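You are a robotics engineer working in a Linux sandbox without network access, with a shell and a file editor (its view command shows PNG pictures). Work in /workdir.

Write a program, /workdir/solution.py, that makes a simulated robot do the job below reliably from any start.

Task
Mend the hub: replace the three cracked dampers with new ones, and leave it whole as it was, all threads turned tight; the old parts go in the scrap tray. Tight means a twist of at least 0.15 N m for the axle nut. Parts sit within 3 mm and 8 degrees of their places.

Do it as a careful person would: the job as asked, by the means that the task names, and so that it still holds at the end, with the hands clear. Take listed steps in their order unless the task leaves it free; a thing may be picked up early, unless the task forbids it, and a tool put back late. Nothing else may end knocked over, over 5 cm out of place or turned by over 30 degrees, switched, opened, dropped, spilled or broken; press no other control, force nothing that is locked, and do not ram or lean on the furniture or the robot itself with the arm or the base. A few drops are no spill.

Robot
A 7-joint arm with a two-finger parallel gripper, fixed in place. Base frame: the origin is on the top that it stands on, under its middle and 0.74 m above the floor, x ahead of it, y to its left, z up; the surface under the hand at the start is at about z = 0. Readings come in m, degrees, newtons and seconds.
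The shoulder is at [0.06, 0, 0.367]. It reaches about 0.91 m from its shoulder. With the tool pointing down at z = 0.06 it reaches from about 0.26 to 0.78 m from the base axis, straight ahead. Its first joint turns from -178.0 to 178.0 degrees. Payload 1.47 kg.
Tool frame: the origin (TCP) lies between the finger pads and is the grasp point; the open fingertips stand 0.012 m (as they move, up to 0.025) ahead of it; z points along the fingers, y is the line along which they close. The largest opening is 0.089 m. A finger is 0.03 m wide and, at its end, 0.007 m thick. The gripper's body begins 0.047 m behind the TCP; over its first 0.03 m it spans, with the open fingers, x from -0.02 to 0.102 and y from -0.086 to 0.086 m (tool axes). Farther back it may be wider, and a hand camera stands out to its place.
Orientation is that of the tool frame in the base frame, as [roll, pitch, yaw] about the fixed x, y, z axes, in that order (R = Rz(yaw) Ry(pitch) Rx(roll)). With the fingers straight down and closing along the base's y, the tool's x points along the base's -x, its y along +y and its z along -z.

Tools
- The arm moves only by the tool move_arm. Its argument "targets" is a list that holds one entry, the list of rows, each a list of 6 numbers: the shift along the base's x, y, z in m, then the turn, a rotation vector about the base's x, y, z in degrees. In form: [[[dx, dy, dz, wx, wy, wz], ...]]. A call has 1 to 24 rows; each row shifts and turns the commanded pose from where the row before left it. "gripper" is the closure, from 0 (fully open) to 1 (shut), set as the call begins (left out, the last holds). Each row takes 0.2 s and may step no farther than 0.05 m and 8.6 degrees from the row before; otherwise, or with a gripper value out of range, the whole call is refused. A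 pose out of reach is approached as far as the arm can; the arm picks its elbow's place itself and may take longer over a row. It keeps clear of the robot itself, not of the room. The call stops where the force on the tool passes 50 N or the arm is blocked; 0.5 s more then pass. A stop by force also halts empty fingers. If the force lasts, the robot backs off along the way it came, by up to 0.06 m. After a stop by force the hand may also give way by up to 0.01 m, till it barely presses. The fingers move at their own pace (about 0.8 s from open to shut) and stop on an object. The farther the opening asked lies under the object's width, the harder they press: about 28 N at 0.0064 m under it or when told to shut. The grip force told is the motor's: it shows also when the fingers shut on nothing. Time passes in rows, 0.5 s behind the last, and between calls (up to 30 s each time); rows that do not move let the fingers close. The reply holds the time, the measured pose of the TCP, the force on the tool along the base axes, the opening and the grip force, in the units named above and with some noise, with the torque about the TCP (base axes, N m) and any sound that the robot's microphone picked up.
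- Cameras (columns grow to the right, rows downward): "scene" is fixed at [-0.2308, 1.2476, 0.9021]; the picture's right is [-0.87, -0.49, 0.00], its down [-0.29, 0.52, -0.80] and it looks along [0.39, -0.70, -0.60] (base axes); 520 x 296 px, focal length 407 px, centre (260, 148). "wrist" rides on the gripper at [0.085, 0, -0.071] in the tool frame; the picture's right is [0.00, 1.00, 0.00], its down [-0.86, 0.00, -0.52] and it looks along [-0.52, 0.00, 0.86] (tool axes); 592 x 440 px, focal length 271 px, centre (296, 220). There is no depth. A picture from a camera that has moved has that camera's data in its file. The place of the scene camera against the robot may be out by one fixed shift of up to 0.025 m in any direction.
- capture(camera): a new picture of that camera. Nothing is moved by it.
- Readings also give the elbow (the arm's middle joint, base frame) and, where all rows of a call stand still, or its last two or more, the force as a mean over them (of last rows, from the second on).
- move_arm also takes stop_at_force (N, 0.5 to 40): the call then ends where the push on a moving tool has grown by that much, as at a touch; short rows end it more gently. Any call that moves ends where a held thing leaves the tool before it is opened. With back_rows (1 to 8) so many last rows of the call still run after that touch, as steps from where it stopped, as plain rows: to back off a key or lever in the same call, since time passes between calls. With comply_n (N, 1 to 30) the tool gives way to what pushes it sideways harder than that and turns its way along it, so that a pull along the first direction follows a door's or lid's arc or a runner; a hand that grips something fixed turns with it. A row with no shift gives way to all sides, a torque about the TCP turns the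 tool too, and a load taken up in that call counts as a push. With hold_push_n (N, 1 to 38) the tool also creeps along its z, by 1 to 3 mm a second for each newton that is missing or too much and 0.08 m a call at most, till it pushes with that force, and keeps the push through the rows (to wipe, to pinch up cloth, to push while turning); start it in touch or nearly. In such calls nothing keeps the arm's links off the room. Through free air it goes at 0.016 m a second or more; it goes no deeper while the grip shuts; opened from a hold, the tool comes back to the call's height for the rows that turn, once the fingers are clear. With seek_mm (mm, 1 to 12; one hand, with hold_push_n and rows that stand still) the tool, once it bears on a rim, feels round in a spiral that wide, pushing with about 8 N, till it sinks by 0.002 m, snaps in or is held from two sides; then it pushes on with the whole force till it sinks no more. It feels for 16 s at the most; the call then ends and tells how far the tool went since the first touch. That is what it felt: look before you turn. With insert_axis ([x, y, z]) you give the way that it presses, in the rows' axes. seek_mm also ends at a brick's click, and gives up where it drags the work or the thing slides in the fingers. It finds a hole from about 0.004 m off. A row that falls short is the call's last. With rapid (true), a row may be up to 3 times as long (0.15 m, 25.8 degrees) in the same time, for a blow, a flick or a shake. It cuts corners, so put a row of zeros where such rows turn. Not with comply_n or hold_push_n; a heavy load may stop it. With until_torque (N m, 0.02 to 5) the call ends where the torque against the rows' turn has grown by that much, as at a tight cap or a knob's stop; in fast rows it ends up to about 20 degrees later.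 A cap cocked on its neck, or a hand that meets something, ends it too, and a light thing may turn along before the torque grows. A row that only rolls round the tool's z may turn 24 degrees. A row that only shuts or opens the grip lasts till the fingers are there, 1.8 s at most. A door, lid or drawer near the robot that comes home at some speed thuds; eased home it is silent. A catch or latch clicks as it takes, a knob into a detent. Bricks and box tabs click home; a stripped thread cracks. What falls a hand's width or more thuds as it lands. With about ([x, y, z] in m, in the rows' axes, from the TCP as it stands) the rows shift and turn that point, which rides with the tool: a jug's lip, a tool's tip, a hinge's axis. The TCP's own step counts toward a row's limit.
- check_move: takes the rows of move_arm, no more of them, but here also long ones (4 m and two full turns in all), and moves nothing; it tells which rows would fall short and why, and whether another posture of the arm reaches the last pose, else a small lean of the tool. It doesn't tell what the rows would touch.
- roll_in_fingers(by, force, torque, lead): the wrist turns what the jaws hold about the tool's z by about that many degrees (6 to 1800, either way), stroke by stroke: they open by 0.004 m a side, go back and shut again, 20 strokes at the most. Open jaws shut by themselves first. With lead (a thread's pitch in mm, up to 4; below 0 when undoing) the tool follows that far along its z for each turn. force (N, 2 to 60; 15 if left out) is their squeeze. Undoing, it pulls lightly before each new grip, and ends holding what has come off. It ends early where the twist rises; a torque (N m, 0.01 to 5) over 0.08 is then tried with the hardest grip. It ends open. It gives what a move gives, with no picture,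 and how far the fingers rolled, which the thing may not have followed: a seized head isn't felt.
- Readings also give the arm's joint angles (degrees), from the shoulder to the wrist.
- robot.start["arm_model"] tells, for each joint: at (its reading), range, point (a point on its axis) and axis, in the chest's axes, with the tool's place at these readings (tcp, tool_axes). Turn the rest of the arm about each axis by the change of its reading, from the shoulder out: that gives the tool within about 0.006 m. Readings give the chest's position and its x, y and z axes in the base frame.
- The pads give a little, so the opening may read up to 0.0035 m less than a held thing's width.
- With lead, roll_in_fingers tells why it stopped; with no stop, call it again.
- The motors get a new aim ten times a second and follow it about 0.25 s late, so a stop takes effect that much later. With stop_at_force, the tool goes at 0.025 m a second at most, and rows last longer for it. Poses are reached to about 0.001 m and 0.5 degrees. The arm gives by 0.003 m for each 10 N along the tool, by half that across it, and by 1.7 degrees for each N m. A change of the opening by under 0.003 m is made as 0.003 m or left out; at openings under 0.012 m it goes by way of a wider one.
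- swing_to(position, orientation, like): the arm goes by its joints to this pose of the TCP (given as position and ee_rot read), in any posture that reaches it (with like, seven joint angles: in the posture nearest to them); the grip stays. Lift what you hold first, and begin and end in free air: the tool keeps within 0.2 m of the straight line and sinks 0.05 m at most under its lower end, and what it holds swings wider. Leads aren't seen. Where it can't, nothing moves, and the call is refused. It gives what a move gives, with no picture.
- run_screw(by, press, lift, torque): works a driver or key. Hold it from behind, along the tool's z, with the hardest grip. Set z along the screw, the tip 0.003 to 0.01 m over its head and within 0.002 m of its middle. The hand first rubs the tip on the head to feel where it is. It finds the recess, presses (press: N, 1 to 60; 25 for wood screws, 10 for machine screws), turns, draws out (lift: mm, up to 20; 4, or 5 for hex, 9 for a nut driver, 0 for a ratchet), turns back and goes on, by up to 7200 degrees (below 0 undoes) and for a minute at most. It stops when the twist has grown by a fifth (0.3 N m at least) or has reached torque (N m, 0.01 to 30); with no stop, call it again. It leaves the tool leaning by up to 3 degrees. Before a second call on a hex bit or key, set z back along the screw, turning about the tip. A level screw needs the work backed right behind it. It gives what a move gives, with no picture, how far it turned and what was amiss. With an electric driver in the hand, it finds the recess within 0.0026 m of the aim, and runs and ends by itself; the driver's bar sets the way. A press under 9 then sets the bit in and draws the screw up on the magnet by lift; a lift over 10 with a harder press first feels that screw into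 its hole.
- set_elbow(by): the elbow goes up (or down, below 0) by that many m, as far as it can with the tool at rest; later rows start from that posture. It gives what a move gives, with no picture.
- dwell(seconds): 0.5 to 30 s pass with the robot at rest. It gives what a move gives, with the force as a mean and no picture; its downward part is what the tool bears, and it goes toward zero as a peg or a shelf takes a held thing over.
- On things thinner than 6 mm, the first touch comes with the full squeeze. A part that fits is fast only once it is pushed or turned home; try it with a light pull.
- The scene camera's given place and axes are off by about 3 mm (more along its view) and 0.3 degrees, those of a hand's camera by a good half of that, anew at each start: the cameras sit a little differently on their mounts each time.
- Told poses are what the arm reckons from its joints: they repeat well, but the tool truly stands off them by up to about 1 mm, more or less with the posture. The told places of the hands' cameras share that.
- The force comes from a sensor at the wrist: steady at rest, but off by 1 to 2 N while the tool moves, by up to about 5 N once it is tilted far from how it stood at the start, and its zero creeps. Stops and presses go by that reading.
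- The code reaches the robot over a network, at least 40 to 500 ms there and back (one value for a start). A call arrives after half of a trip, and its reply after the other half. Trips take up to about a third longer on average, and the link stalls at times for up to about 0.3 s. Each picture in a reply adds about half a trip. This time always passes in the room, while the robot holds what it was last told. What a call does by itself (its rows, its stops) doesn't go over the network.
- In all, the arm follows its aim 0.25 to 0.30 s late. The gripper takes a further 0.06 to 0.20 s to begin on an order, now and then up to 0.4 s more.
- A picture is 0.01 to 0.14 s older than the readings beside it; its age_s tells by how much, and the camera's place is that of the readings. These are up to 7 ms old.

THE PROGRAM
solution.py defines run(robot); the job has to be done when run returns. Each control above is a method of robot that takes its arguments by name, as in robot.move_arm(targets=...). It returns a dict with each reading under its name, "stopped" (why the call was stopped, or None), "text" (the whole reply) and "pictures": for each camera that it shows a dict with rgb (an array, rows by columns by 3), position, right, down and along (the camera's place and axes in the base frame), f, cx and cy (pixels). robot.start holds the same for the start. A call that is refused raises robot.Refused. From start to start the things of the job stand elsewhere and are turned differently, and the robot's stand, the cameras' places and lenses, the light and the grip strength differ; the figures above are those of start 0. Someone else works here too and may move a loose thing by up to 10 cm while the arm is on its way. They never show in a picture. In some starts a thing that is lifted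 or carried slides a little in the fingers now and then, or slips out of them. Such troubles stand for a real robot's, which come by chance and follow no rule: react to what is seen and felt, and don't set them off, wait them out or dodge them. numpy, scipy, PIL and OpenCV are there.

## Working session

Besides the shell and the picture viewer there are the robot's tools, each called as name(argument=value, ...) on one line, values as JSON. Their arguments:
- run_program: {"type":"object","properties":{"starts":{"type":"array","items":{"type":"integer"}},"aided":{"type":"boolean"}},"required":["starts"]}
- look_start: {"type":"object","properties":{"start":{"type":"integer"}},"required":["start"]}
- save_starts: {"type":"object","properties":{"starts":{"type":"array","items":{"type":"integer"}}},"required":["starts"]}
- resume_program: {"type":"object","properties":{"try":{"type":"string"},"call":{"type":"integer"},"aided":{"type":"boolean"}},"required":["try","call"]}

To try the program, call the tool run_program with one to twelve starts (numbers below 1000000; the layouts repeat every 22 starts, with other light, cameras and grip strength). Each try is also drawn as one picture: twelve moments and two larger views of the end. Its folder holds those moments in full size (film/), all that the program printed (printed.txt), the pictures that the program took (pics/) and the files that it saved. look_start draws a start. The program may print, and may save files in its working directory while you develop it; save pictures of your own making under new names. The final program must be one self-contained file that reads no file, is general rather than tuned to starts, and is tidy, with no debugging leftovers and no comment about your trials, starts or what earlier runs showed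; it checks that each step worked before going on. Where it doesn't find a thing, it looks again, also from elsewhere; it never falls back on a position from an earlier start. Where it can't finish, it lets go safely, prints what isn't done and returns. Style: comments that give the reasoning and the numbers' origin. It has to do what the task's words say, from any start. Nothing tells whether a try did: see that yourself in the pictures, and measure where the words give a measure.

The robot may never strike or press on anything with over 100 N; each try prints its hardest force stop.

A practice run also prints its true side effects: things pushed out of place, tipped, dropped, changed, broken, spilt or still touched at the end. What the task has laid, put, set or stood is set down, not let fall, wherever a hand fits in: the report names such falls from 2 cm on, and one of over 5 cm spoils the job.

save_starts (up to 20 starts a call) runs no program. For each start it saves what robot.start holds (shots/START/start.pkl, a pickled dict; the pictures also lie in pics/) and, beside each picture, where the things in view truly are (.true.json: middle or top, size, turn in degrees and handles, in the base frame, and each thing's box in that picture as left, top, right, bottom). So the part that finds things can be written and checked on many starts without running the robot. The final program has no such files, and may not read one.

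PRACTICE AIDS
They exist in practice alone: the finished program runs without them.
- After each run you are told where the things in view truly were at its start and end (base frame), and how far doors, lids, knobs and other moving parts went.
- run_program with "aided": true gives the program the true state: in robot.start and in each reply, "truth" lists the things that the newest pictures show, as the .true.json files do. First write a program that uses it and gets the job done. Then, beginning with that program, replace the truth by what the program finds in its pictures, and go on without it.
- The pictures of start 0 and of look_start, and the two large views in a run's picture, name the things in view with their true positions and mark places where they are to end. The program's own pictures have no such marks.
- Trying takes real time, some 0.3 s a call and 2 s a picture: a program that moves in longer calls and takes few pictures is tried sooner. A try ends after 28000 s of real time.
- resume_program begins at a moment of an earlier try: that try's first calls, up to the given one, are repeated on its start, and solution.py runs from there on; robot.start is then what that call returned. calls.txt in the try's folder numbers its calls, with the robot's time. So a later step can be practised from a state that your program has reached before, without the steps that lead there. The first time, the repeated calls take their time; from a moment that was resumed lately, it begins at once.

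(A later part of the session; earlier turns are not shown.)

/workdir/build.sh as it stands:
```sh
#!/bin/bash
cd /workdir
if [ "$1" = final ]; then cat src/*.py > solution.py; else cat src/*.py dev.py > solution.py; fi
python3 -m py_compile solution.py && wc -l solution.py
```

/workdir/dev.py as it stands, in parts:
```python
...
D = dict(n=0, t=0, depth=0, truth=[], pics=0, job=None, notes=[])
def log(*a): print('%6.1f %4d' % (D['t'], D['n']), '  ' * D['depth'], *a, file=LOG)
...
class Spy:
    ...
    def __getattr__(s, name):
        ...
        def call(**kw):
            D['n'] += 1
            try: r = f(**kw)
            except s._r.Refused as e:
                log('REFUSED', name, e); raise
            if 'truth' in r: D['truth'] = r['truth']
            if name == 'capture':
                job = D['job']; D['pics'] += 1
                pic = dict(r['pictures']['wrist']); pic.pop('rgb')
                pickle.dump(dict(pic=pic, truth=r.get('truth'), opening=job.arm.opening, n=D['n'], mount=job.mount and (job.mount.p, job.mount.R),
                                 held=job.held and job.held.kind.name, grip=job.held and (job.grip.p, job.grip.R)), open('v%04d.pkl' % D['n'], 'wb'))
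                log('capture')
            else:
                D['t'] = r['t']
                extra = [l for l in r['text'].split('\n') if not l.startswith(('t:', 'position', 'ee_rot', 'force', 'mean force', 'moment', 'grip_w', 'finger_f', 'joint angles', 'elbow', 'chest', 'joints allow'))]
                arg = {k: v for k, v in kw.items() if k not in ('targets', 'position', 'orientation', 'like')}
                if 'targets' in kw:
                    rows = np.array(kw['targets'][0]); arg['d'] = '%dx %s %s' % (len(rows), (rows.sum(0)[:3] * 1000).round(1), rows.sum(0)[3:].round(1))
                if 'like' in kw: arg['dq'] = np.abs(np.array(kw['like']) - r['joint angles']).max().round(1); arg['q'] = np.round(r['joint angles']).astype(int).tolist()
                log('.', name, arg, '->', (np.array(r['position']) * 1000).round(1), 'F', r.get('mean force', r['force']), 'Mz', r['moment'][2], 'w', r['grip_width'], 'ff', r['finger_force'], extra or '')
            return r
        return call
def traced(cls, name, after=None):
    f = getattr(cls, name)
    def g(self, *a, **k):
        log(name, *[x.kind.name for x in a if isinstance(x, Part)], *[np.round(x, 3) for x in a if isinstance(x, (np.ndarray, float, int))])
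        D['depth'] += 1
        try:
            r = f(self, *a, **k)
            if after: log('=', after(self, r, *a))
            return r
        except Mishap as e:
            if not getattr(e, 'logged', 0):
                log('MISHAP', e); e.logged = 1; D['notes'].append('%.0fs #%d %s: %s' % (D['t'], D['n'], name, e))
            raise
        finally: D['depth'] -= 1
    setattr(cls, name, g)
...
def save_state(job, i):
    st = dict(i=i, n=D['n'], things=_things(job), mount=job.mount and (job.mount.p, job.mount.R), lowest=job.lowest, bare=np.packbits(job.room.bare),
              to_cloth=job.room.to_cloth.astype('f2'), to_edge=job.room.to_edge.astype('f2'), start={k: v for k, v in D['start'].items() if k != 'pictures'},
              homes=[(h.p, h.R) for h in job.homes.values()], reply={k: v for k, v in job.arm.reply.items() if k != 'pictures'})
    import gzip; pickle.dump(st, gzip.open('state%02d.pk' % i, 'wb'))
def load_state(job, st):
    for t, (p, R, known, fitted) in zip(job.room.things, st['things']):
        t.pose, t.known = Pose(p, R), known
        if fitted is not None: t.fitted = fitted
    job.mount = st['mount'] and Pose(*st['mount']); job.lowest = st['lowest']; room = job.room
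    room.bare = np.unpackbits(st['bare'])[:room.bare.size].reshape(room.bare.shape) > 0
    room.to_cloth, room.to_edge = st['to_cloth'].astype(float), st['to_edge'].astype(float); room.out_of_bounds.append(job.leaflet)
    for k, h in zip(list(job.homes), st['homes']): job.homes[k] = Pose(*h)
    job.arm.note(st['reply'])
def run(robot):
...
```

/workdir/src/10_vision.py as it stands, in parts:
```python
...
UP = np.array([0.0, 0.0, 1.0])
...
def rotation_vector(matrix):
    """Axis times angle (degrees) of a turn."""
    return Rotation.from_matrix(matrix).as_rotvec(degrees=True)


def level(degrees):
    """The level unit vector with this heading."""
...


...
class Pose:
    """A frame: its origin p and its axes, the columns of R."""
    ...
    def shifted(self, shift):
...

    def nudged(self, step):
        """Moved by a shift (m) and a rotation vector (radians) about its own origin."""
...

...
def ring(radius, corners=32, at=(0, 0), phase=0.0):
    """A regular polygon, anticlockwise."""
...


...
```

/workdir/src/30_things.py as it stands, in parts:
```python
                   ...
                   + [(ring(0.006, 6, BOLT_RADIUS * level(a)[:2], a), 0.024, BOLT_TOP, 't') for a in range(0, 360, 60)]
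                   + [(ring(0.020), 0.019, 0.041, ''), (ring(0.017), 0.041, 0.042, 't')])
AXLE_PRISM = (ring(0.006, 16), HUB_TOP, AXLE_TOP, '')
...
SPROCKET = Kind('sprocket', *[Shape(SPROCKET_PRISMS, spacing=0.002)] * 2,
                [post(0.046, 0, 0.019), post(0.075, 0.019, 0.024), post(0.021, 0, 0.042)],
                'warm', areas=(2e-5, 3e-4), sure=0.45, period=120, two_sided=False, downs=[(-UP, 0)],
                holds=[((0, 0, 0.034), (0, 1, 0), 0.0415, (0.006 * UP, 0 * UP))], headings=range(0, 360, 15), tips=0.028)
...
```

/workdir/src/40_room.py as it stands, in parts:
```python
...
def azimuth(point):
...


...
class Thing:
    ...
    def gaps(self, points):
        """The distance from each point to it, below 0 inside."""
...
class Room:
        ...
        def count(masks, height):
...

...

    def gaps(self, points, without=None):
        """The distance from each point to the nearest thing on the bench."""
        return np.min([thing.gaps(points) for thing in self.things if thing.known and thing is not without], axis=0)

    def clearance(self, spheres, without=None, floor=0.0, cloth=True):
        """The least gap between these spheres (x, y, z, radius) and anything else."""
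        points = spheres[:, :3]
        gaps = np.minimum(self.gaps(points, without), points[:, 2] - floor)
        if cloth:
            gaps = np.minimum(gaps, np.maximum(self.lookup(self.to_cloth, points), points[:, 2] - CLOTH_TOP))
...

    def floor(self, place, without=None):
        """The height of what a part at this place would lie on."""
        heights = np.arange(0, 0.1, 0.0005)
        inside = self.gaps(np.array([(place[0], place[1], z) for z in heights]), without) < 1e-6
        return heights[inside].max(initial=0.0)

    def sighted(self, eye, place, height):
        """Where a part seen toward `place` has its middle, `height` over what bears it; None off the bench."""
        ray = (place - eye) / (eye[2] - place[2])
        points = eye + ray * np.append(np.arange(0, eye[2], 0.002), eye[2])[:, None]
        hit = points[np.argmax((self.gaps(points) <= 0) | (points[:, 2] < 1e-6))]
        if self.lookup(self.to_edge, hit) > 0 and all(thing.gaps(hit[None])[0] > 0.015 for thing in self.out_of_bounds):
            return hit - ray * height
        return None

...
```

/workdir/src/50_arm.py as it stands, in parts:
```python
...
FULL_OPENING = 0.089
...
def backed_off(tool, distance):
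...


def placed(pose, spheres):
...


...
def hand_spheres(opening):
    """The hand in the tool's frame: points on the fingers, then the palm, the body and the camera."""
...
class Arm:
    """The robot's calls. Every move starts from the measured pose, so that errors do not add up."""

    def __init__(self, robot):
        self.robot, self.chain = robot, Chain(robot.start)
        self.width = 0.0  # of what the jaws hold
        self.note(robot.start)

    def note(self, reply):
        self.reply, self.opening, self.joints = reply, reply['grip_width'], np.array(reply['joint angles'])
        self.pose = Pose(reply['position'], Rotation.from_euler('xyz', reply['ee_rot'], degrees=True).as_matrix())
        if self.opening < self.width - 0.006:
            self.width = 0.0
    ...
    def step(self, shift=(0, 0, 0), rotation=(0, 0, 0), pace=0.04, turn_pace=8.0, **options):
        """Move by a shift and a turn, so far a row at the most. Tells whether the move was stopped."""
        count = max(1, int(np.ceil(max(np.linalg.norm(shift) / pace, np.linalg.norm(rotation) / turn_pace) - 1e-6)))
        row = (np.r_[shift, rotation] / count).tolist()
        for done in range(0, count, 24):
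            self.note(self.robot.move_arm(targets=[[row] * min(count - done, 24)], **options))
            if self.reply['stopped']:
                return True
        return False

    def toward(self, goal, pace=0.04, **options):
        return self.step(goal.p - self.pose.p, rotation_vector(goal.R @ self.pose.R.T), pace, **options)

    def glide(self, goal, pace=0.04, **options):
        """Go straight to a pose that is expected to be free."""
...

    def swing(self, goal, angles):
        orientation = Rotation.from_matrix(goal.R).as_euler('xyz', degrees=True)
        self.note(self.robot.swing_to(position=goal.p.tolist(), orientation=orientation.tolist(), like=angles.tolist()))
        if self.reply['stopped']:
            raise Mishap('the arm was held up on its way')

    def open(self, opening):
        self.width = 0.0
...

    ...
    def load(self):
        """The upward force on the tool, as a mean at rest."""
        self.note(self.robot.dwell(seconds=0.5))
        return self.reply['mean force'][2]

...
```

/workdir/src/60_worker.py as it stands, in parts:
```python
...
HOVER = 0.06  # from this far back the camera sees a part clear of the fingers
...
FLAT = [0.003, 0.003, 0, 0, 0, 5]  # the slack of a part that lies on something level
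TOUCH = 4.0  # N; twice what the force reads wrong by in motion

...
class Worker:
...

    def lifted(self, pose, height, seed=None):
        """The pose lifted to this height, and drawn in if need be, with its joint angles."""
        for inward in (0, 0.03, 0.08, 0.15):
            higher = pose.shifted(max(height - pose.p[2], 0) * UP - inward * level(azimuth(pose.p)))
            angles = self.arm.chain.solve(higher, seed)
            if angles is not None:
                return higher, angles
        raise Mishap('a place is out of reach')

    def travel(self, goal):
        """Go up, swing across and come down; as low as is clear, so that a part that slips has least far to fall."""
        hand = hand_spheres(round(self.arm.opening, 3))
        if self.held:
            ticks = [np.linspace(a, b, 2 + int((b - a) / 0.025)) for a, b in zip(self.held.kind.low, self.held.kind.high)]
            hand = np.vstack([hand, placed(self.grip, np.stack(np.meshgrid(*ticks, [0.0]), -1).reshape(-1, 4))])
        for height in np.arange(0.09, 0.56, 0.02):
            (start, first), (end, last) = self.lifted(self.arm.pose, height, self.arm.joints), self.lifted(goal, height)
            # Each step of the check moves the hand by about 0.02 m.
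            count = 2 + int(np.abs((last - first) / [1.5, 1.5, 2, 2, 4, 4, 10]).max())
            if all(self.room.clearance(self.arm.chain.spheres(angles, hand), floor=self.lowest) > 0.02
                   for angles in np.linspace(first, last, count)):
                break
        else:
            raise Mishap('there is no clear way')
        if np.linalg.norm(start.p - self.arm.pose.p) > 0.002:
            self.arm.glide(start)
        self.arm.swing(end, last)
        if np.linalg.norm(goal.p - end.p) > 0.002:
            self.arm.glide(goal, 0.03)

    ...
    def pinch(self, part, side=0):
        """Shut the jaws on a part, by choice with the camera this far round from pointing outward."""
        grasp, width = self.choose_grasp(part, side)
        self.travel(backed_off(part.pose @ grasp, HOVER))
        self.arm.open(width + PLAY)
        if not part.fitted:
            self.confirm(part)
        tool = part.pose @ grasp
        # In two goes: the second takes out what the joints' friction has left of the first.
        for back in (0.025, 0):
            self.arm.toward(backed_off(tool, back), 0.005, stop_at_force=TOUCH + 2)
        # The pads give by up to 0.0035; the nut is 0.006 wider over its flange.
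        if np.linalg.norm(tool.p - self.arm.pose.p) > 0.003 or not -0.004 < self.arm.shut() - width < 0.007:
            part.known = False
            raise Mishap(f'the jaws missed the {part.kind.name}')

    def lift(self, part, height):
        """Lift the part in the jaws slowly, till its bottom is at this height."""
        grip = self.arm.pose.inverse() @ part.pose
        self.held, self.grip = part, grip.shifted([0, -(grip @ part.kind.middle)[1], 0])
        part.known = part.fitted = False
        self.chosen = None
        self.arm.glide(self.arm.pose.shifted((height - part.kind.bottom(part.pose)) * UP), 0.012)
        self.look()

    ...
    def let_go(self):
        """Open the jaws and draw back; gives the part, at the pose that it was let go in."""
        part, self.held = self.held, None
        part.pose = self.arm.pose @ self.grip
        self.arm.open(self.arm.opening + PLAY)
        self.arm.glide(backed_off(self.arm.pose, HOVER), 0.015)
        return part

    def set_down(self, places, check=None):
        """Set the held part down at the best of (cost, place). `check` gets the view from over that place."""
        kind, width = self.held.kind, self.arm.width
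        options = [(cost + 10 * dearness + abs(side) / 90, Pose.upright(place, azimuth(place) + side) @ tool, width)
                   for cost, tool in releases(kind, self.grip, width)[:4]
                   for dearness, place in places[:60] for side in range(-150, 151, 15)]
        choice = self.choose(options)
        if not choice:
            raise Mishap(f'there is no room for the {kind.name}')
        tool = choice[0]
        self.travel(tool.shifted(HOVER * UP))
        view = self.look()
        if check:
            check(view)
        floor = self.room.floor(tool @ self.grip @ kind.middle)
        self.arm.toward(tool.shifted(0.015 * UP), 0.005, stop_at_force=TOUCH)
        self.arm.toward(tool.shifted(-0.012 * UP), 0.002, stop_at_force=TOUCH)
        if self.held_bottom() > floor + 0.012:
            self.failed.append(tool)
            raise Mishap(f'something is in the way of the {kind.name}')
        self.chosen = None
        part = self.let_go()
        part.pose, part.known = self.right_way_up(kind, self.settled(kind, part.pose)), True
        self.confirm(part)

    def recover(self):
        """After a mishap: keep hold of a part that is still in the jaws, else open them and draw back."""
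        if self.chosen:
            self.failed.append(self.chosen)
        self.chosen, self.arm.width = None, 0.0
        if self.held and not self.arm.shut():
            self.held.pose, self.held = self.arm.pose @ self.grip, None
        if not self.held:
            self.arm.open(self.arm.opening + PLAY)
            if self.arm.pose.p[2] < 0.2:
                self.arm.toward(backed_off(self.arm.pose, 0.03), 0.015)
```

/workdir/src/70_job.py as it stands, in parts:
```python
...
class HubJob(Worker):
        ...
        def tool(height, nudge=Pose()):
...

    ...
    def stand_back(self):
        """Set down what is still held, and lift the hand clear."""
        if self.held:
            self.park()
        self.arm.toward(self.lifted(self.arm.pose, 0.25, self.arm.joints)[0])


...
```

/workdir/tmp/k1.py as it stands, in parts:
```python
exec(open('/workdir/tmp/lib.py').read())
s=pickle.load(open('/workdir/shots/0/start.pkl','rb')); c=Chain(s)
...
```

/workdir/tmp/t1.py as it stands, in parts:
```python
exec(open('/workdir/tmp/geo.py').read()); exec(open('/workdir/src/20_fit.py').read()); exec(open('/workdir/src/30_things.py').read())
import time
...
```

```bash
cd /workdir && python3 - <<'E'
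def sub(p,*pairs):
    s=open(p).read()
    for a,b in zip(pairs[::2],pairs[1::2]):
        assert s.count(a)==1,(p,a,s.count(a))
        s=s.replace(a,b)
    open(p,'w').write(s)
sub('src/30_things.py',"(ring(0.020), 0.019, 0.041, '')","(ring(0.020), 0, 0.041, '')")
sub('src/40_room.py','''    def gaps(self, points, without=None):
        """The distance from each point to the nearest thing on the bench."""
        return np.min([thing.gaps(points) for thing in self.things if thing.known and thing is not without], axis=0)
''','''    def gaps(self, points, without=None):
        """The distance from each point to the nearest thing on the bench."""
        return np.min([thing.gaps(points) for thing in self.things if thing.known and thing is not without], axis=0)

    def solid(self, points):
        """Which of the points are in the bench or in a thing that is big enough to bear a part."""
        big = [t for t in self.things if t.known and (not isinstance(t, Part) or t.kind is SPROCKET)]
        return np.min([points[:, 2]] + [thing.gaps(points) for thing in big], axis=0) < 1e-6
''','''    def floor(self, place, without=None):''','''    def floor(self, place):''',
'''        inside = self.gaps(np.array([(place[0], place[1], z) for z in heights]), without) < 1e-6
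        return heights[inside].max(initial=0.0)''','''        return heights[self.solid(np.array([(place[0], place[1], z) for z in heights]))].max()''',
"hit = points[np.argmax((self.gaps(points) <= 0) | (points[:, 2] < 1e-6))]","hit = points[self.solid(points).argmax()]")
sub('src/50_arm.py','''    """The robot's calls. Every move starts from the measured pose, so that errors do not add up."""''','''    """The robot's calls. `pose` is the measured pose; `aim` the commanded one, from which the rows count."""''',
'''        self.note(robot.start)

    def note(self, reply):
        self.reply, self.opening, self.joints = reply, reply['grip_width'], np.array(reply['joint angles'])
        self.pose = Pose(reply['position'], Rotation.from_euler('xyz', reply['ee_rot'], degrees=True).as_matrix())
''','''        self.note(robot.start, None)

    def note(self, reply, aim):
        self.reply, self.opening, self.joints = reply, reply['grip_width'], np.array(reply['joint angles'])
        self.pose = Pose(reply['position'], Rotation.from_euler('xyz', reply['ee_rot'], degrees=True).as_matrix())
        # The robot drops an aim that it cannot get to, and takes up the measured pose.
        self.aim = aim if aim and np.linalg.norm(aim.p - self.pose.p) < 0.006 else self.pose
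''','''        row = (np.r_[shift, rotation] / count).tolist()
        for done in range(0, count, 24):
            self.note(self.robot.move_arm(targets=[[row] * min(count - done, 24)], **options))
            if self.reply['stopped']:
                return True
        return False
''','''        row = np.r_[shift, rotation] / count
        for done in range(0, count, 24):
            rows = min(count - done, 24)
            reply = self.robot.move_arm(targets=[[row.tolist()] * rows], **options)
            if reply['stopped'] and 'stop_at_force' in options:
                # After a touch the aim lies on the rows' line, as far along as the tool got.
                rows = (reply['position'] - self.aim.p) @ row[:3] / max(row[:3] @ row[:3], 1e-9)
            elif reply['stopped']:
                rows = None
            self.note(reply, rows and self.aim.nudged(rows * np.r_[row[:3], np.radians(row[3:])]))
            if reply['stopped']:
                return True
        return False
''',"goal.p - self.pose.p, rotation_vector(goal.R @ self.pose.R.T), pace","goal.p - self.aim.p, rotation_vector(goal.R @ self.aim.R.T), pace",
'''        self.note(self.robot.swing_to(position=goal.p.tolist(), orientation=orientation.tolist(), like=angles.tolist()))
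        if self.reply['stopped']:''','''        reply = self.robot.swing_to(position=goal.p.tolist(), orientation=orientation.tolist(), like=angles.tolist())
        self.note(reply, goal)
        if reply['stopped']:''',"self.robot.dwell(seconds=0.5))","self.robot.dwell(seconds=0.5), self.aim)")
sub('src/60_worker.py','''    def lifted(self, pose, height, seed=None):
        """The pose lifted to this height, and drawn in if need be, with its joint angles."""
        for inward in (0, 0.03, 0.08, 0.15):
            higher = pose.shifted(max(height - pose.p[2], 0) * UP - inward * level(azimuth(pose.p)))
            angles''','''    def lifted(self, pose, height, hand, seed=None):
        """The pose lifted to this height and till the hand is clear, drawn in if need be, with its joint angles."""
        pose = pose.shifted(max(height - pose.p[2], 0) * UP)
        while self.room.clearance(placed(pose, hand), floor=self.lowest) < BERTH + 0.003:
            pose = pose.shifted(0.005 * UP)
        for inward in (0, 0.03, 0.08, 0.15):
            higher = pose.shifted(-inward * level(azimuth(pose.p)))
            angles''',
'''            (start, first), (end, last) = self.lifted(self.arm.pose, height, self.arm.joints), self.lifted(goal, height)
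''','''            start, first = self.lifted(self.arm.aim, height, hand, self.arm.joints)
            end, last = self.lifted(goal, height, hand)
''',"floor=self.lowest) > 0.02","floor=self.lowest) > BERTH",
"np.linalg.norm(start.p - self.arm.pose.p) > 0.002","np.linalg.norm(start.p - self.arm.aim.p) > 0.001",
"np.linalg.norm(goal.p - end.p) > 0.002","np.linalg.norm(goal.p - end.p) > 0.001",
"TOUCH = 4.0","BERTH = 0.018  # what a swing leaves between the hand and anything else\nTOUCH = 4.0",
'''        # In two goes: the second takes out what the joints' friction has left of the first.
        for back in (0.025, 0):
            self.arm.toward(backed_off(tool, back), 0.005, stop_at_force=TOUCH + 2)
''','''        # The hand is in line with the part before the fingers get to it.
        if not self.arm.toward(backed_off(tool, 0.035), 0.005, stop_at_force=TOUCH):
            self.arm.toward(tool, 0.004, stop_at_force=TOUCH)
''',
"self.arm.glide(self.arm.pose.shifted((height","self.arm.glide(self.arm.aim.shifted((height",
"self.arm.glide(backed_off(self.arm.pose, HOVER), 0.015)","self.arm.glide(backed_off(self.arm.aim, HOVER), 0.015)",
'''        self.arm.toward(tool.shifted(0.015 * UP), 0.005, stop_at_force=TOUCH)
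        self.arm.toward(tool.shifted(-0.012 * UP), 0.002, stop_at_force=TOUCH)
''','''        if not self.arm.toward(tool.shifted(0.012 * UP), 0.005, stop_at_force=TOUCH):
            self.arm.toward(tool.shifted(-0.012 * UP), 0.002, stop_at_force=TOUCH)
''',"backed_off(self.arm.pose, 0.03)","backed_off(self.arm.aim, 0.03)")
sub('src/70_job.py',"self.arm.glide(backed_off(self.arm.pose, HOVER), 0.015)","self.arm.glide(backed_off(self.arm.aim, HOVER), 0.015)",
"self.arm.toward(self.lifted(self.arm.pose, 0.25, self.arm.joints)[0])","self.arm.toward(self.lifted(self.arm.aim, 0.25, hand_spheres(FULL_OPENING), self.arm.joints)[0])")
sub('dev.py',"arg['dq'] = np.abs(np.array(kw['like']) - r['joint angles']).max().round(1)","arg['dq'] = int(np.abs(np.array(kw['like']) - r['joint angles']).max())",
"job.arm.note(st['reply'])","job.arm.note(st['reply'], Pose(*st['aim']))","homes=[(h.p","aim=(job.arm.aim.p, job.arm.aim.R), homes=[(h.p",
"arg = {k: v for k, v","arg = {k: round(v, 2) for k, v",
"log('.', name, arg, '->'","D['line'] = ('.', name, ' '.join('%s=%s' % x for x in arg.items()), '->'",
"'ff', r['finger_force'], extra or '')","'ff', r['finger_force'], ' '.join(extra).replace('the force on the tool changed by as much', 'TOUCH')[:150])",
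"def traced(","""_note = Arm.note
def note(self, reply, aim):
    try: _note(self, reply, aim)
    finally:
        line = D.pop('line', None)
        if line: log(*line[:5], 'e', ((self.pose.p - self.aim.p) * 1000).round(1), *line[5:])
Arm.note = note
def traced(""")
sub('tmp/lib.py',"job.arm.note(st['reply'])","job.arm.note(st['reply'],Pose(*st['aim']))")
open('tmp/ed.py','w').write('''def sub(p,*pairs):
    p='/workdir/'+p
    s=open(p).read()
    for a,b in zip(pairs[::2],pairs[1::2]):
        assert s.count(a)==1,(p,a,s.count(a))
        s=s.replace(a,b)
    open(p,'w').write(s)
''')
E
./build.sh; grep -E "STEP|examine|find_|= |best_fit" runs/015_start2/log.txt | head -42 | cut -c1-170
```

```text
1733 solution.py
   0.0    0  #### STEP 0 find the things
   9.8    8    find_tray (360.3 0.6 0.0 | y42.6 t0.0) score 1.82
   9.8    8    find_board (686.8 291.6 0.0 | y50.4 t0.0) score 1.77
   9.8    8    find_leaflet (640.8 35.6 0.0 | y-137.8 t0.0) score 1.81
   9.8    8  #### STEP 1 measure the hub
  24.3   16        best_fit (508.1 149.9 113.8 | y47.3 t0.0) rating 0.69
  24.3   16      = True (508.3 149.8 114.0 | y47.3 t0.0) TRUTH d=[0.3 0.8 0.5] yaw -133.0 tilt 0
  24.3   16    = (508.3 149.8 0.0 | y17.6 t0.0) mount [ 0.1 -1.7 -1.8] [ 0.06 -0.04 -0.03]
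  24.3   16  #### STEP 2 find a new damper
  24.3   16    examine new damper [0.65  0.228 0.021]
  33.1   20        best_fit (651.7 229.7 9.2 | y-66.3 t1.8) rating 0.70
  33.1   20      = True (651.3 230.0 9.0 | y-66.0 t0.0) TRUTH d=[0.3 0.9 0. ] yaw -66.0 tilt 0
  33.1   20  #### STEP 3 find a new damper
  33.1   20    examine new damper [0.699 0.185 0.021]
  41.8   24        best_fit (701.5 184.8 8.2 | y-57.5 t1.3) rating 0.71
  41.8   24      = True (701.4 184.8 9.0 | y-57.3 t0.0) TRUTH d=[0.4 0.8 0. ] yaw -57.0 tilt 0
  41.8   24  #### STEP 4 find a new damper
  41.8   24    examine new damper [0.839 0.26  0.012]
  50.7   28        best_fit (835.7 271.5 13.0 | y57.5 t90.2) rating 0.64
  50.7   28      = True (835.4 271.2 13.8 | y58.4 t90.0) TRUTH d=[-0.1  0.8 -0.2] yaw -141.0 tilt 90
  50.7   28  #### STEP 5 take the axle nut off
  50.7   28        = (0.0 0.0 28.0 | y-120.0 t180.0) w 0.019
 110.8   59        = True
 123.7   67        = True
 136.5   75        = True
 148.4   83        = True
 160.2   91        = False
 161.3   93          best_fit (509.0 150.0 140.8 | y-72.3 t0.7) rating 0.68
 161.3   93        = (-0.41 0.01 29.61 | [-0.2 -0.5 -0.4]) rate 0.68 TRUTH d=[ 0.5  0.1 -0.2] yaw 107.0 tilt 0
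 168.3   97          best_fit (381.9 217.3 56.6 | y154.3 t2.9) rating 0.73
 168.3   97        = (-0.48 0.01 29.67 | [-0.2 -0.4  0. ]) rate 0.71 TRUTH d=[ 0.1  0.5 -0.6] yaw -26.0 tilt 1
 174.5   99        = -0.6
 177.3  102          best_fit (386.1 220.3 0.0 | y154.4 t0.0) rating 0.63
 177.3  102        =  (386.1 220.3 0.0 | y154.4 t0.0) TRUTH d=[ 1.1  0.3 -0.5] yaw -26.0 tilt 0
 177.3  102  #### STEP 6 take the spacer off
 177.3  102        = (0.0 0.0 27.8 | y0.0 t180.0) w 0.022
 188.6  110          best_fit (508.0 149.7 141.3 | y17.9 t0.2) rating 0.76
 188.6  110        = (0.22 -0.02 27.67 | [-0.1 -0.5 -0. ]) rate 0.75 TRUTH d=[ 0.3  0.8 -0.4] yaw -133.0 tilt 0
 193.1  114          best_fit (475.6 294.2 59.7 | y35.4 t2.9) rating 0.54
 193.1  114        = (0.07 0.06 27.32 | [-0.1 -2.2  0. ]) rate 0.56 TRUTH d=[ 0.1  0.9 -0.4] yaw -115.0 tilt 0
 199.3  116        = -0.1
 202.0  119          best_fit (475.6 295.6 0.0 | y33.4 t0.0) rating 0.57
```

run_program(starts=[0,2], aided=true)

```text
start 0: the program ran to its end; ended at 349 s after 202 calls; force stops 0; side effects: none; picture: runs/016_start0/film.png
truly, at the start (base frame, m): rear hub middle [0.362, 0.386, 0.066], turned -66.0 degrees; rear sprocket middle [0.362, 0.386, 0.077], turned 24.0 degrees; new damper middle [0.288, 0.71, 0.021], turned 57.0 degrees; new damper middle [0.337, 0.62, 0.021], turned 149.0 degrees; new damper middle [0.244, 0.52, 0.021], turned 171.0 degrees; axle nut middle [0.362, 0.386, 0.12], turned -66.0 degrees; hub scrap top [0.289, 0.18, 0.004], turned -94.0 degrees; scrap tray middle [0.289, 0.18, 0.018], turned -94.0 degrees
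truly, at the end (base frame, m): rear hub middle [0.362, 0.386, 0.066], turned -66.0 degrees; rear sprocket middle [0.054, 0.461, 0.021], turned 60.0 degrees; spacer collar middle [0.43, 0.25, 0.008], turned -56.0 degrees; new damper middle [0.288, 0.71, 0.021], turned 57.0 degrees; new damper middle [0.337, 0.62, 0.021], turned 149.0 degrees; new damper middle [0.244, 0.52, 0.021], turned 171.0 degrees; axle nut middle [0.22, 0.371, 0.007], turned 67.0 degrees; cracked damper middle [0.291, 0.217, 0.016], turned 43.0 degrees; cracked damper middle [0.288, 0.147, 0.016], turned 33.0 degrees; cracked damper middle [0.129, 0.314, 0.012], turned 77.0 degrees; hub scrap top [0.289, 0.18, 0.004], turned -94.0 degrees; scrap tray middle [0.289, 0.18, 0.018], turned -94.0 degrees; parts board middle [0.29, 0.615, 0.005], turned -90.0 degrees
STOPPED at step 11 put a cracked damper in the tray : there is no room for the cracked damper
324s #186 set_down: there is no room for the cracked damper; 326s #187 set_down: there is no room for the cracked damper; 327s #188 set_down: there is no room for the cracked damper; 328s #189 set_down: there is no room for the cracked damper; 328s #190 set_down: there is no room for the cracked damper; 330s #191 set_down: there is no room for the cracked damper

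start 2: the program ran to its end; ended at 669 s after 400 calls; force stops 0; side effects: none; picture: runs/016_start2/film.png
truly, at the start (base frame, m): rear hub middle [0.508, 0.149, 0.066], turned -133.0 degrees; rear sprocket middle [0.508, 0.149, 0.077], turned -43.0 degrees; spacer collar middle [0.508, 0.149, 0.106], turned -133.0 degrees; new damper middle [0.651, 0.229, 0.021], turned -66.0 degrees; new damper middle [0.701, 0.184, 0.021], turned -57.0 degrees; new damper middle [0.844, 0.262, 0.014], turned -141.0 degrees; axle nut middle [0.508, 0.149, 0.12], turned -133.0 degrees; hub scrap top [0.361, 0.001, 0.004], turned -137.0 degrees; scrap tray middle [0.361, 0.001, 0.018], turned -137.0 degrees; leaflet middle [0.704, -0.038, 0.133], turned -138.0 degrees
truly, at the end (base frame, m): rear hub middle [0.508, 0.149, 0.066], turned -133.0 degrees; rear sprocket middle [0.52, 0.445, 0.021], turned -16.0 degrees; spacer collar middle [0.475, 0.295, 0.008], turned -115.0 degrees; new damper middle [0.554, 0.025, 0.012], turned 2.0 degrees; new damper middle [0.701, 0.184, 0.021], turned -57.0 degrees; new damper middle [0.844, 0.262, 0.014], turned -141.0 degrees; axle nut middle [0.385, 0.22, 0.007], turned -26.0 degrees; cracked damper middle [0.344, 0.024, 0.016], turned 19.0 degrees; cracked damper middle [0.325, -0.036, 0.016], turned -7.0 degrees; cracked damper middle [0.389, 0.025, 0.016], turned 4.0 degrees; hub scrap top [0.361, 0.001, 0.004], turned -137.0 degrees; leaflet middle [0.704, -0.038, 0.133], turned -138.0 degrees; scrap tray middle [0.361, 0.001, 0.018], turned -137.0 degrees; parts board middle [0.689, 0.293, 0.005], turned -130.0 degrees
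STOPPED at step 12 fit a new damper : the new damper does not go in
338s #198 pinch: the jaws missed the new damper; 425s #249 seat: the new damper does not go in; 482s #284 seat: the new damper does not go in; 539s #319 seat: the new damper does not go in; 596s #354 seat: the new damper does not go in; 651s #389 seat: the new damper does not go in
```

```bash
cd /workdir; ls; wc -l src/*.py dev.py; cat devcfg.py; cat build.sh; ls runs | tail -8
```

```text
__pycache__
build.sh
dev.py
devcfg.py
lib0.py
lib1.py
main0.py
pics
runs
shots
solution.py
src
start0
tmp
  225 src/10_vision.py
   51 src/20_fit.py
  367 src/30_things.py
  142 src/40_room.py
  152 src/50_arm.py
  314 src/60_worker.py
  359 src/70_job.py
  123 dev.py
 1733 total
STOP_AFTER=None
#!/bin/bash
cd /workdir
if [ "$1" = final ]; then cat src/*.py > solution.py; else cat src/*.py dev.py > solution.py; fi
python3 -m py_compile solution.py && wc -l solution.py
013_start14
013_start2
013_start8
014_start0
015_start0
015_start2
016_start0
016_start2
```

```bash
cd /workdir; cat src/10_vision.py src/20_fit.py
```

```text
import functools
import time

import cv2
import numpy as np
from scipy.spatial.transform import Rotation

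UP = np.array([0.0, 0.0, 1.0])


def turn(axis, degrees):
    """The matrix of a turn about an axis."""
    axis = np.asarray(axis, float)
    return cv2.Rodrigues(axis / np.linalg.norm(axis) * np.radians(degrees))[0]


def rotation_vector(matrix):
    """Axis times angle (degrees) of a turn."""
    return Rotation.from_matrix(matrix).as_rotvec(degrees=True)


def level(degrees):
    """The level unit vector with this heading."""
    return np.array([np.cos(np.radians(degrees)), np.sin(np.radians(degrees)), 0.0])


def heading_of(vector):
    return np.degrees(np.arctan2(vector[1], vector[0]))


def angle_between(a, b):
    return np.degrees(np.arccos(np.clip(a @ b / np.linalg.norm(a) / np.linalg.norm(b), -1, 1)))


def swing_between(a, b):
    """The least turn that takes direction a to b."""
    axis = np.cross(a, b)
    return turn(axis if np.linalg.norm(axis) > 1e-9 else [1, 0, 0], angle_between(a, b))


def wrap(degrees, period=360.0):
    return (degrees + period / 2) % period - period / 2


class Pose:
    """A frame: its origin p and its axes, the columns of R."""

    def __init__(self, p=(0, 0, 0), R=np.eye(3)):
        self.p, self.R = np.array(p, float), np.array(R, float)

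    @staticmethod
    def upright(p, yaw):
        return Pose(p, turn(UP, yaw))

    def __matmul__(self, other):
        if isinstance(other, Pose):
            return Pose(self.p + self.R @ other.p, self.R @ other.R)
        return np.asarray(other) @ self.R.T + self.p

    def inverse(self):
        return Pose(-self.R.T @ self.p, self.R.T)

    def shifted(self, shift):
        return Pose(self.p + shift, self.R)

    def nudged(self, step):
        """Moved by a shift (m) and a rotation vector (radians) about its own origin."""
        return Pose(self.p + step[:3], cv2.Rodrigues(np.asarray(step[3:], float))[0] @ self.R)

    @property
    def yaw(self):
        return heading_of(self.R[:, 0])

    @property
    def tilt(self):
        return angle_between(self.R[:, 2], UP)


def ring(radius, corners=32, at=(0, 0), phase=0.0):
    """A regular polygon, anticlockwise."""
    angles = np.radians(phase) + np.arange(corners) * 2 * np.pi / corners
    return np.asarray(at) + radius * np.c_[np.cos(angles), np.sin(angles)]


class Shape:
    """A solid made of upright prisms, with points along its edges to be looked for in pictures.

    A prism is (outline, bottom, top, edges). An anticlockwise outline adds matter, a clockwise
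    one cuts a hole. `edges` names those that show: t(op), b(ottom), s(ides).
    `colour` is given where the whole solid has one that can be told from the rest.
    """

    CELL = 0.00025

    def __init__(self, prisms, colour=None, spacing=0.0015):
        self.prisms, self.colour = prisms, colour
        self.corners = np.vstack([np.c_[o, np.full(len(o), z)] for o, z0, z1, _ in prisms for z in (z0, z1)])
        self.radius = np.abs(self.corners[:, :2]).max() + 0.001
        self._fill_columns()
        rows = [row for prism in prisms for row in self._edge_rows(*prism, spacing)]
        self.points, self.tangents, self.faces_a, self.faces_b = (np.array([r[i] for r in rows]) for i in range(4))
        self.smooth = np.array([r[4] for r in rows])

    def _fill_columns(self):
        """The solid as a grid of columns, each with a bottom and a top, for the test of sight."""
        n = int(2 * self.radius / self.CELL) + 1
        self.bottoms, self.tops = np.full((n, n), 1.0), np.full((n, n), -1.0)
        for outline, z0, z1, _ in self.prisms:
            mask = np.zeros((n, n), np.uint8)
            cv2.fillPoly(mask, [np.round((outline + self.radius) / self.CELL * 16).astype(np.int32)], 1, shift=4)
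            if cv2.contourArea(outline.astype(np.float32), True) > 0:
                mask = cv2.erode(mask, np.ones((3, 3))) > 0
                self.bottoms[mask] = np.minimum(self.bottoms[mask], z0)
                self.tops[mask] = np.maximum(self.tops[mask], z1)
            else:
                mask = cv2.dilate(mask, np.ones((3, 3))) > 0
                self.tops[mask] = np.minimum(self.tops[mask], z0)

    @staticmethod
    def _edge_rows(outline, z0, z1, edges, spacing):
        """Point, direction, the normals of the two faces that meet there, and whether they blend."""
        corners = np.c_[outline, np.zeros(len(outline))]
        sides = np.roll(corners, -1, 0) - corners
        lengths = np.linalg.norm(sides, axis=1)
        sides /= lengths[:, None]
        normals = np.cross(sides, UP)
        for i, corner in enumerate(corners):
            n = max(1, int(lengths[i] / spacing))
            for along in (np.arange(n) + 0.5) * lengths[i] / n:
                for name, z, face in (('t', z1, UP), ('b', z0, -UP)):
                    if name in edges:
                        yield corner + along * sides[i] + z * UP, sides[i], normals[i], face, False
            if 's' in edges:
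                n = max(1, int((z1 - z0) / spacing))
                for z in z0 + (np.arange(n) + 0.5) * (z1 - z0) / n:
                    yield corner + z * UP, UP, normals[i - 1], normals[i], normals[i - 1] @ normals[i] > 0.95

    def hides(self, points, eye):
        """Whether the solid lies between each point and the eye (all in its own frame)."""
        rays = eye - points
        rays /= np.linalg.norm(rays, axis=1)[:, None]
        march = points[:, None] + rays[:, None] * np.arange(0.001, 2.5 * self.radius, 0.001)[:, None]
        cells = np.clip(np.round((march[..., :2] + self.radius) / self.CELL).astype(int), 0, len(self.tops) - 1)
        column = cells[..., 1], cells[..., 0]
        return ((march[..., 2] > self.bottoms[column] + 1e-4) & (march[..., 2] < self.tops[column] - 1e-4)).any(1)

    def edges_seen(self, eye):
        """Indices of the edge points that show from the eye, and which of them are on the outline."""
        rays = eye - self.points
        a, b = (rays * self.faces_a).sum(1) > 0, (rays * self.faces_b).sum(1) > 0
        index = np.flatnonzero(np.where(self.smooth, a != b, a | b))
        index = index[~self.hides(self.points[index], eye)]
        return index, (a != b)[index]


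# The wrist camera in the tool's frame, as told (x right, y down, z along).
CAMERA = Pose([0.085, 0, -0.071], turn([0, 1, 0], -31.15) @ turn(UP, 90))


class View:
    """A picture of the wrist camera. `mount` is how the camera truly sits against its told pose."""

    def __init__(self, picture, mount=Pose()):
        self.rgb = np.ascontiguousarray(picture['rgb'])
        self.told = Pose(picture['position'], np.array([picture[k] for k in ('right', 'down', 'along')]).T)
        self.camera, self.tool = self.told @ mount, self.told @ CAMERA.inverse()
        self.f = picture['f']
        # Pixel indices count from the middle of the first pixel, the camera's data from its edge.
        self.centre = np.array([picture['cx'], picture['cy']]) - 0.5
        self.usable = np.ones(self.rgb.shape[:2], np.uint8)
        self.usable[:3] = self.usable[-3:] = self.usable[:, :3] = self.usable[:, -3:] = 0
        self.smoothed = cv2.GaussianBlur(self.rgb.astype(np.float32), (0, 0), 0.6)

    def project(self, points):
        local = (np.asarray(points) - self.camera.p) @ self.camera.R
        return self.centre + self.f * local[..., :2] / np.maximum(local[..., 2:], 1e-3)

    def at_height(self, pixels, z):
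        """Where the rays through these pixels meet the height z."""
        flat = (np.asarray(pixels, float) - self.centre) / self.f
        rays = np.concatenate([flat, np.ones_like(flat[..., :1])], -1) @ self.camera.R.T
        return self.camera.p + rays * (z - self.camera.p[2]) / np.minimum(rays[..., 2:], -1e-3)

    @staticmethod
    def sample(image, pixels):
        """The image at these pixels, 0 outside it."""
        flat = np.clip(pixels, -9, 9999).reshape(-1, 2).astype(np.float32)
        width = 1024
        padded = np.zeros((-(-max(len(flat), 1) // width) * width, 2), np.float32)
        padded[:len(flat)] = flat
        values = cv2.remap(image, padded.reshape(-1, width, 2), None, cv2.INTER_LINEAR)
        return values.reshape(-1, *image.shape[2:])[:len(flat)].reshape(pixels.shape[:-1] + image.shape[2:])

    def edge_points(self, shape, pose):
        """The shape's visible edge points (own frame), their normals in the picture, and which are on its outline."""
        index, outline = shape.edges_seen(pose.inverse() @ self.camera.p)
        points = shape.points[index]
        pixels = self.project(pose @ points)
        along = self.project(pose @ (points + 1e-4 * shape.tangents[index])) - pixels
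        length = np.linalg.norm(along, axis=1)
        # An edge seen end on has no direction worth following.
        keep = (self.sample(self.usable, pixels) > 0) & (length > 0.25 * np.percentile(np.r_[length, 0], 90))
        return points[keep], along[keep, ::-1] * [1, -1] / length[keep, None], outline[keep]

    def find_edges(self, shape, pose, reach):
        """Look across each visible edge of the shape, up to `reach` pixels, for a step in colour.

        Gives what edge_points gives, with the steps' offsets and their sharpness (0 to 1) put in.
        """
        points, normals, outline = self.edge_points(shape, pose)
        pixels, along = self.project(pose @ points), normals[:, ::-1] * [-1, 1]
        steps = np.arange(-reach - 1, reach + 1.01, 0.5)
        lines = pixels[:, None] + normals[:, None] * steps[:, None]
        colours = sum(self.sample(self.smoothed, lines + k * along[:, None]) for k in (-1, 0, 1)) / 3
        # Contrast is taken against the brightness at hand, so that steps between dark faces count too.
        slope = np.linalg.norm(colours[:, 2:] - colours[:, :-2], axis=2)
        gain = 1 / (20 + np.linalg.norm(colours[:, 1:-1], axis=2))
        peaks = (slope[:, 1:-1] >= slope[:, :-2]) & (slope[:, 1:-1] > slope[:, 2:])
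        contrast = (slope * gain)[:, 1:-1]
        sharp = peaks * contrast ** 2 / (contrast ** 2 + 0.08 ** 2)
        best = np.argmax(sharp * np.exp(-0.5 * (steps[2:-2] / reach) ** 2), axis=1)
        row = np.arange(len(best))
        a, b, c = (slope[row, best + k] for k in range(3))
        offsets = steps[2:-2][best] + 0.25 * np.clip((a - c) / np.minimum(a - 2 * b + c, -1e-6), -1, 1)
        return points, normals, offsets, sharp[row, best], outline


def fit(shape, pose, views, slack, reaches=(6, 4, 3, 2, 2, 1.5), axes=np.eye(3), mount_slack=None):
    """Move the shape till its edges lie on those in the views.

    `slack` is how far the pose may be out, as standard deviations along and about the `axes` (m,
    degrees; 0 holds it fast). With `mount_slack` the camera's seat on its mount is fitted too.
    Gives the pose, the share of edge points that were found within a pixel, and the seat.
    """
    scale = np.r_[slack, np.zeros(6) if mount_slack is None else mount_slack] * np.tile([1] * 3 + [np.pi / 180] * 3, 2)
    free = np.flatnonzero(scale)
    x = np.zeros(12)

    def placed(x):
        if mount_slack is not None:
            for view in views:
                view.camera = view.told @ Pose().nudged((x * scale)[6:])
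        return pose.nudged(((x * scale)[:6].reshape(2, 3) @ axes.T).ravel())

    def across(x, found):
        now = placed(x)
        return np.concatenate([(v.project(now @ f[0]) * f[1]).sum(1) for v, f in zip(views, found)])

    for reach in reaches:
        now = placed(x)
        found = [view.find_edges(shape, now, reach) for view in views]
        base = across(x, found)
        if len(base) < 12:
            break
        offsets, sharp = (np.concatenate([f[k] for f in found]) for k in (2, 3))
        slopes = np.stack([(across(x + 1e-3 * np.eye(12)[k], found) - base) / 1e-3 for k in free], 1)
        # Neighbouring edge points err alike: a view counts as 30 readings, each good to 0.3 pixels.
        worth = 30 * len(views) / len(base) / 0.3 ** 2
        step = np.zeros(len(free))
        for width in (reach, reach / 2, reach / 3, reach / 3):
            weights = worth * sharp / (1 + ((offsets - slopes @ step) / width) ** 2) ** 2
            step = np.linalg.solve(slopes.T @ (slopes * weights[:, None]) + np.eye(len(free)),
                                   slopes.T @ (weights * offsets) - x[free])
        x[free] += step
    now = placed(x)
    return now, match(shape, now, views), Pose().nudged((x * scale)[6:])


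def match(shape, pose, views):
    """How well the views bear the pose out, 0 to 1. Outlines count thrice: inner edges may be faint."""
    scores = []
    for view in views:
        _, _, offsets, sharp, outline = view.find_edges(shape, pose, 2)
        if len(offsets) >= 12:
            scores.append(np.average(sharp * np.exp(-0.5 * (offsets / 0.8) ** 2), weights=1 + 2 * outline))
    return float(np.mean(scores)) if scores else 0.0
```

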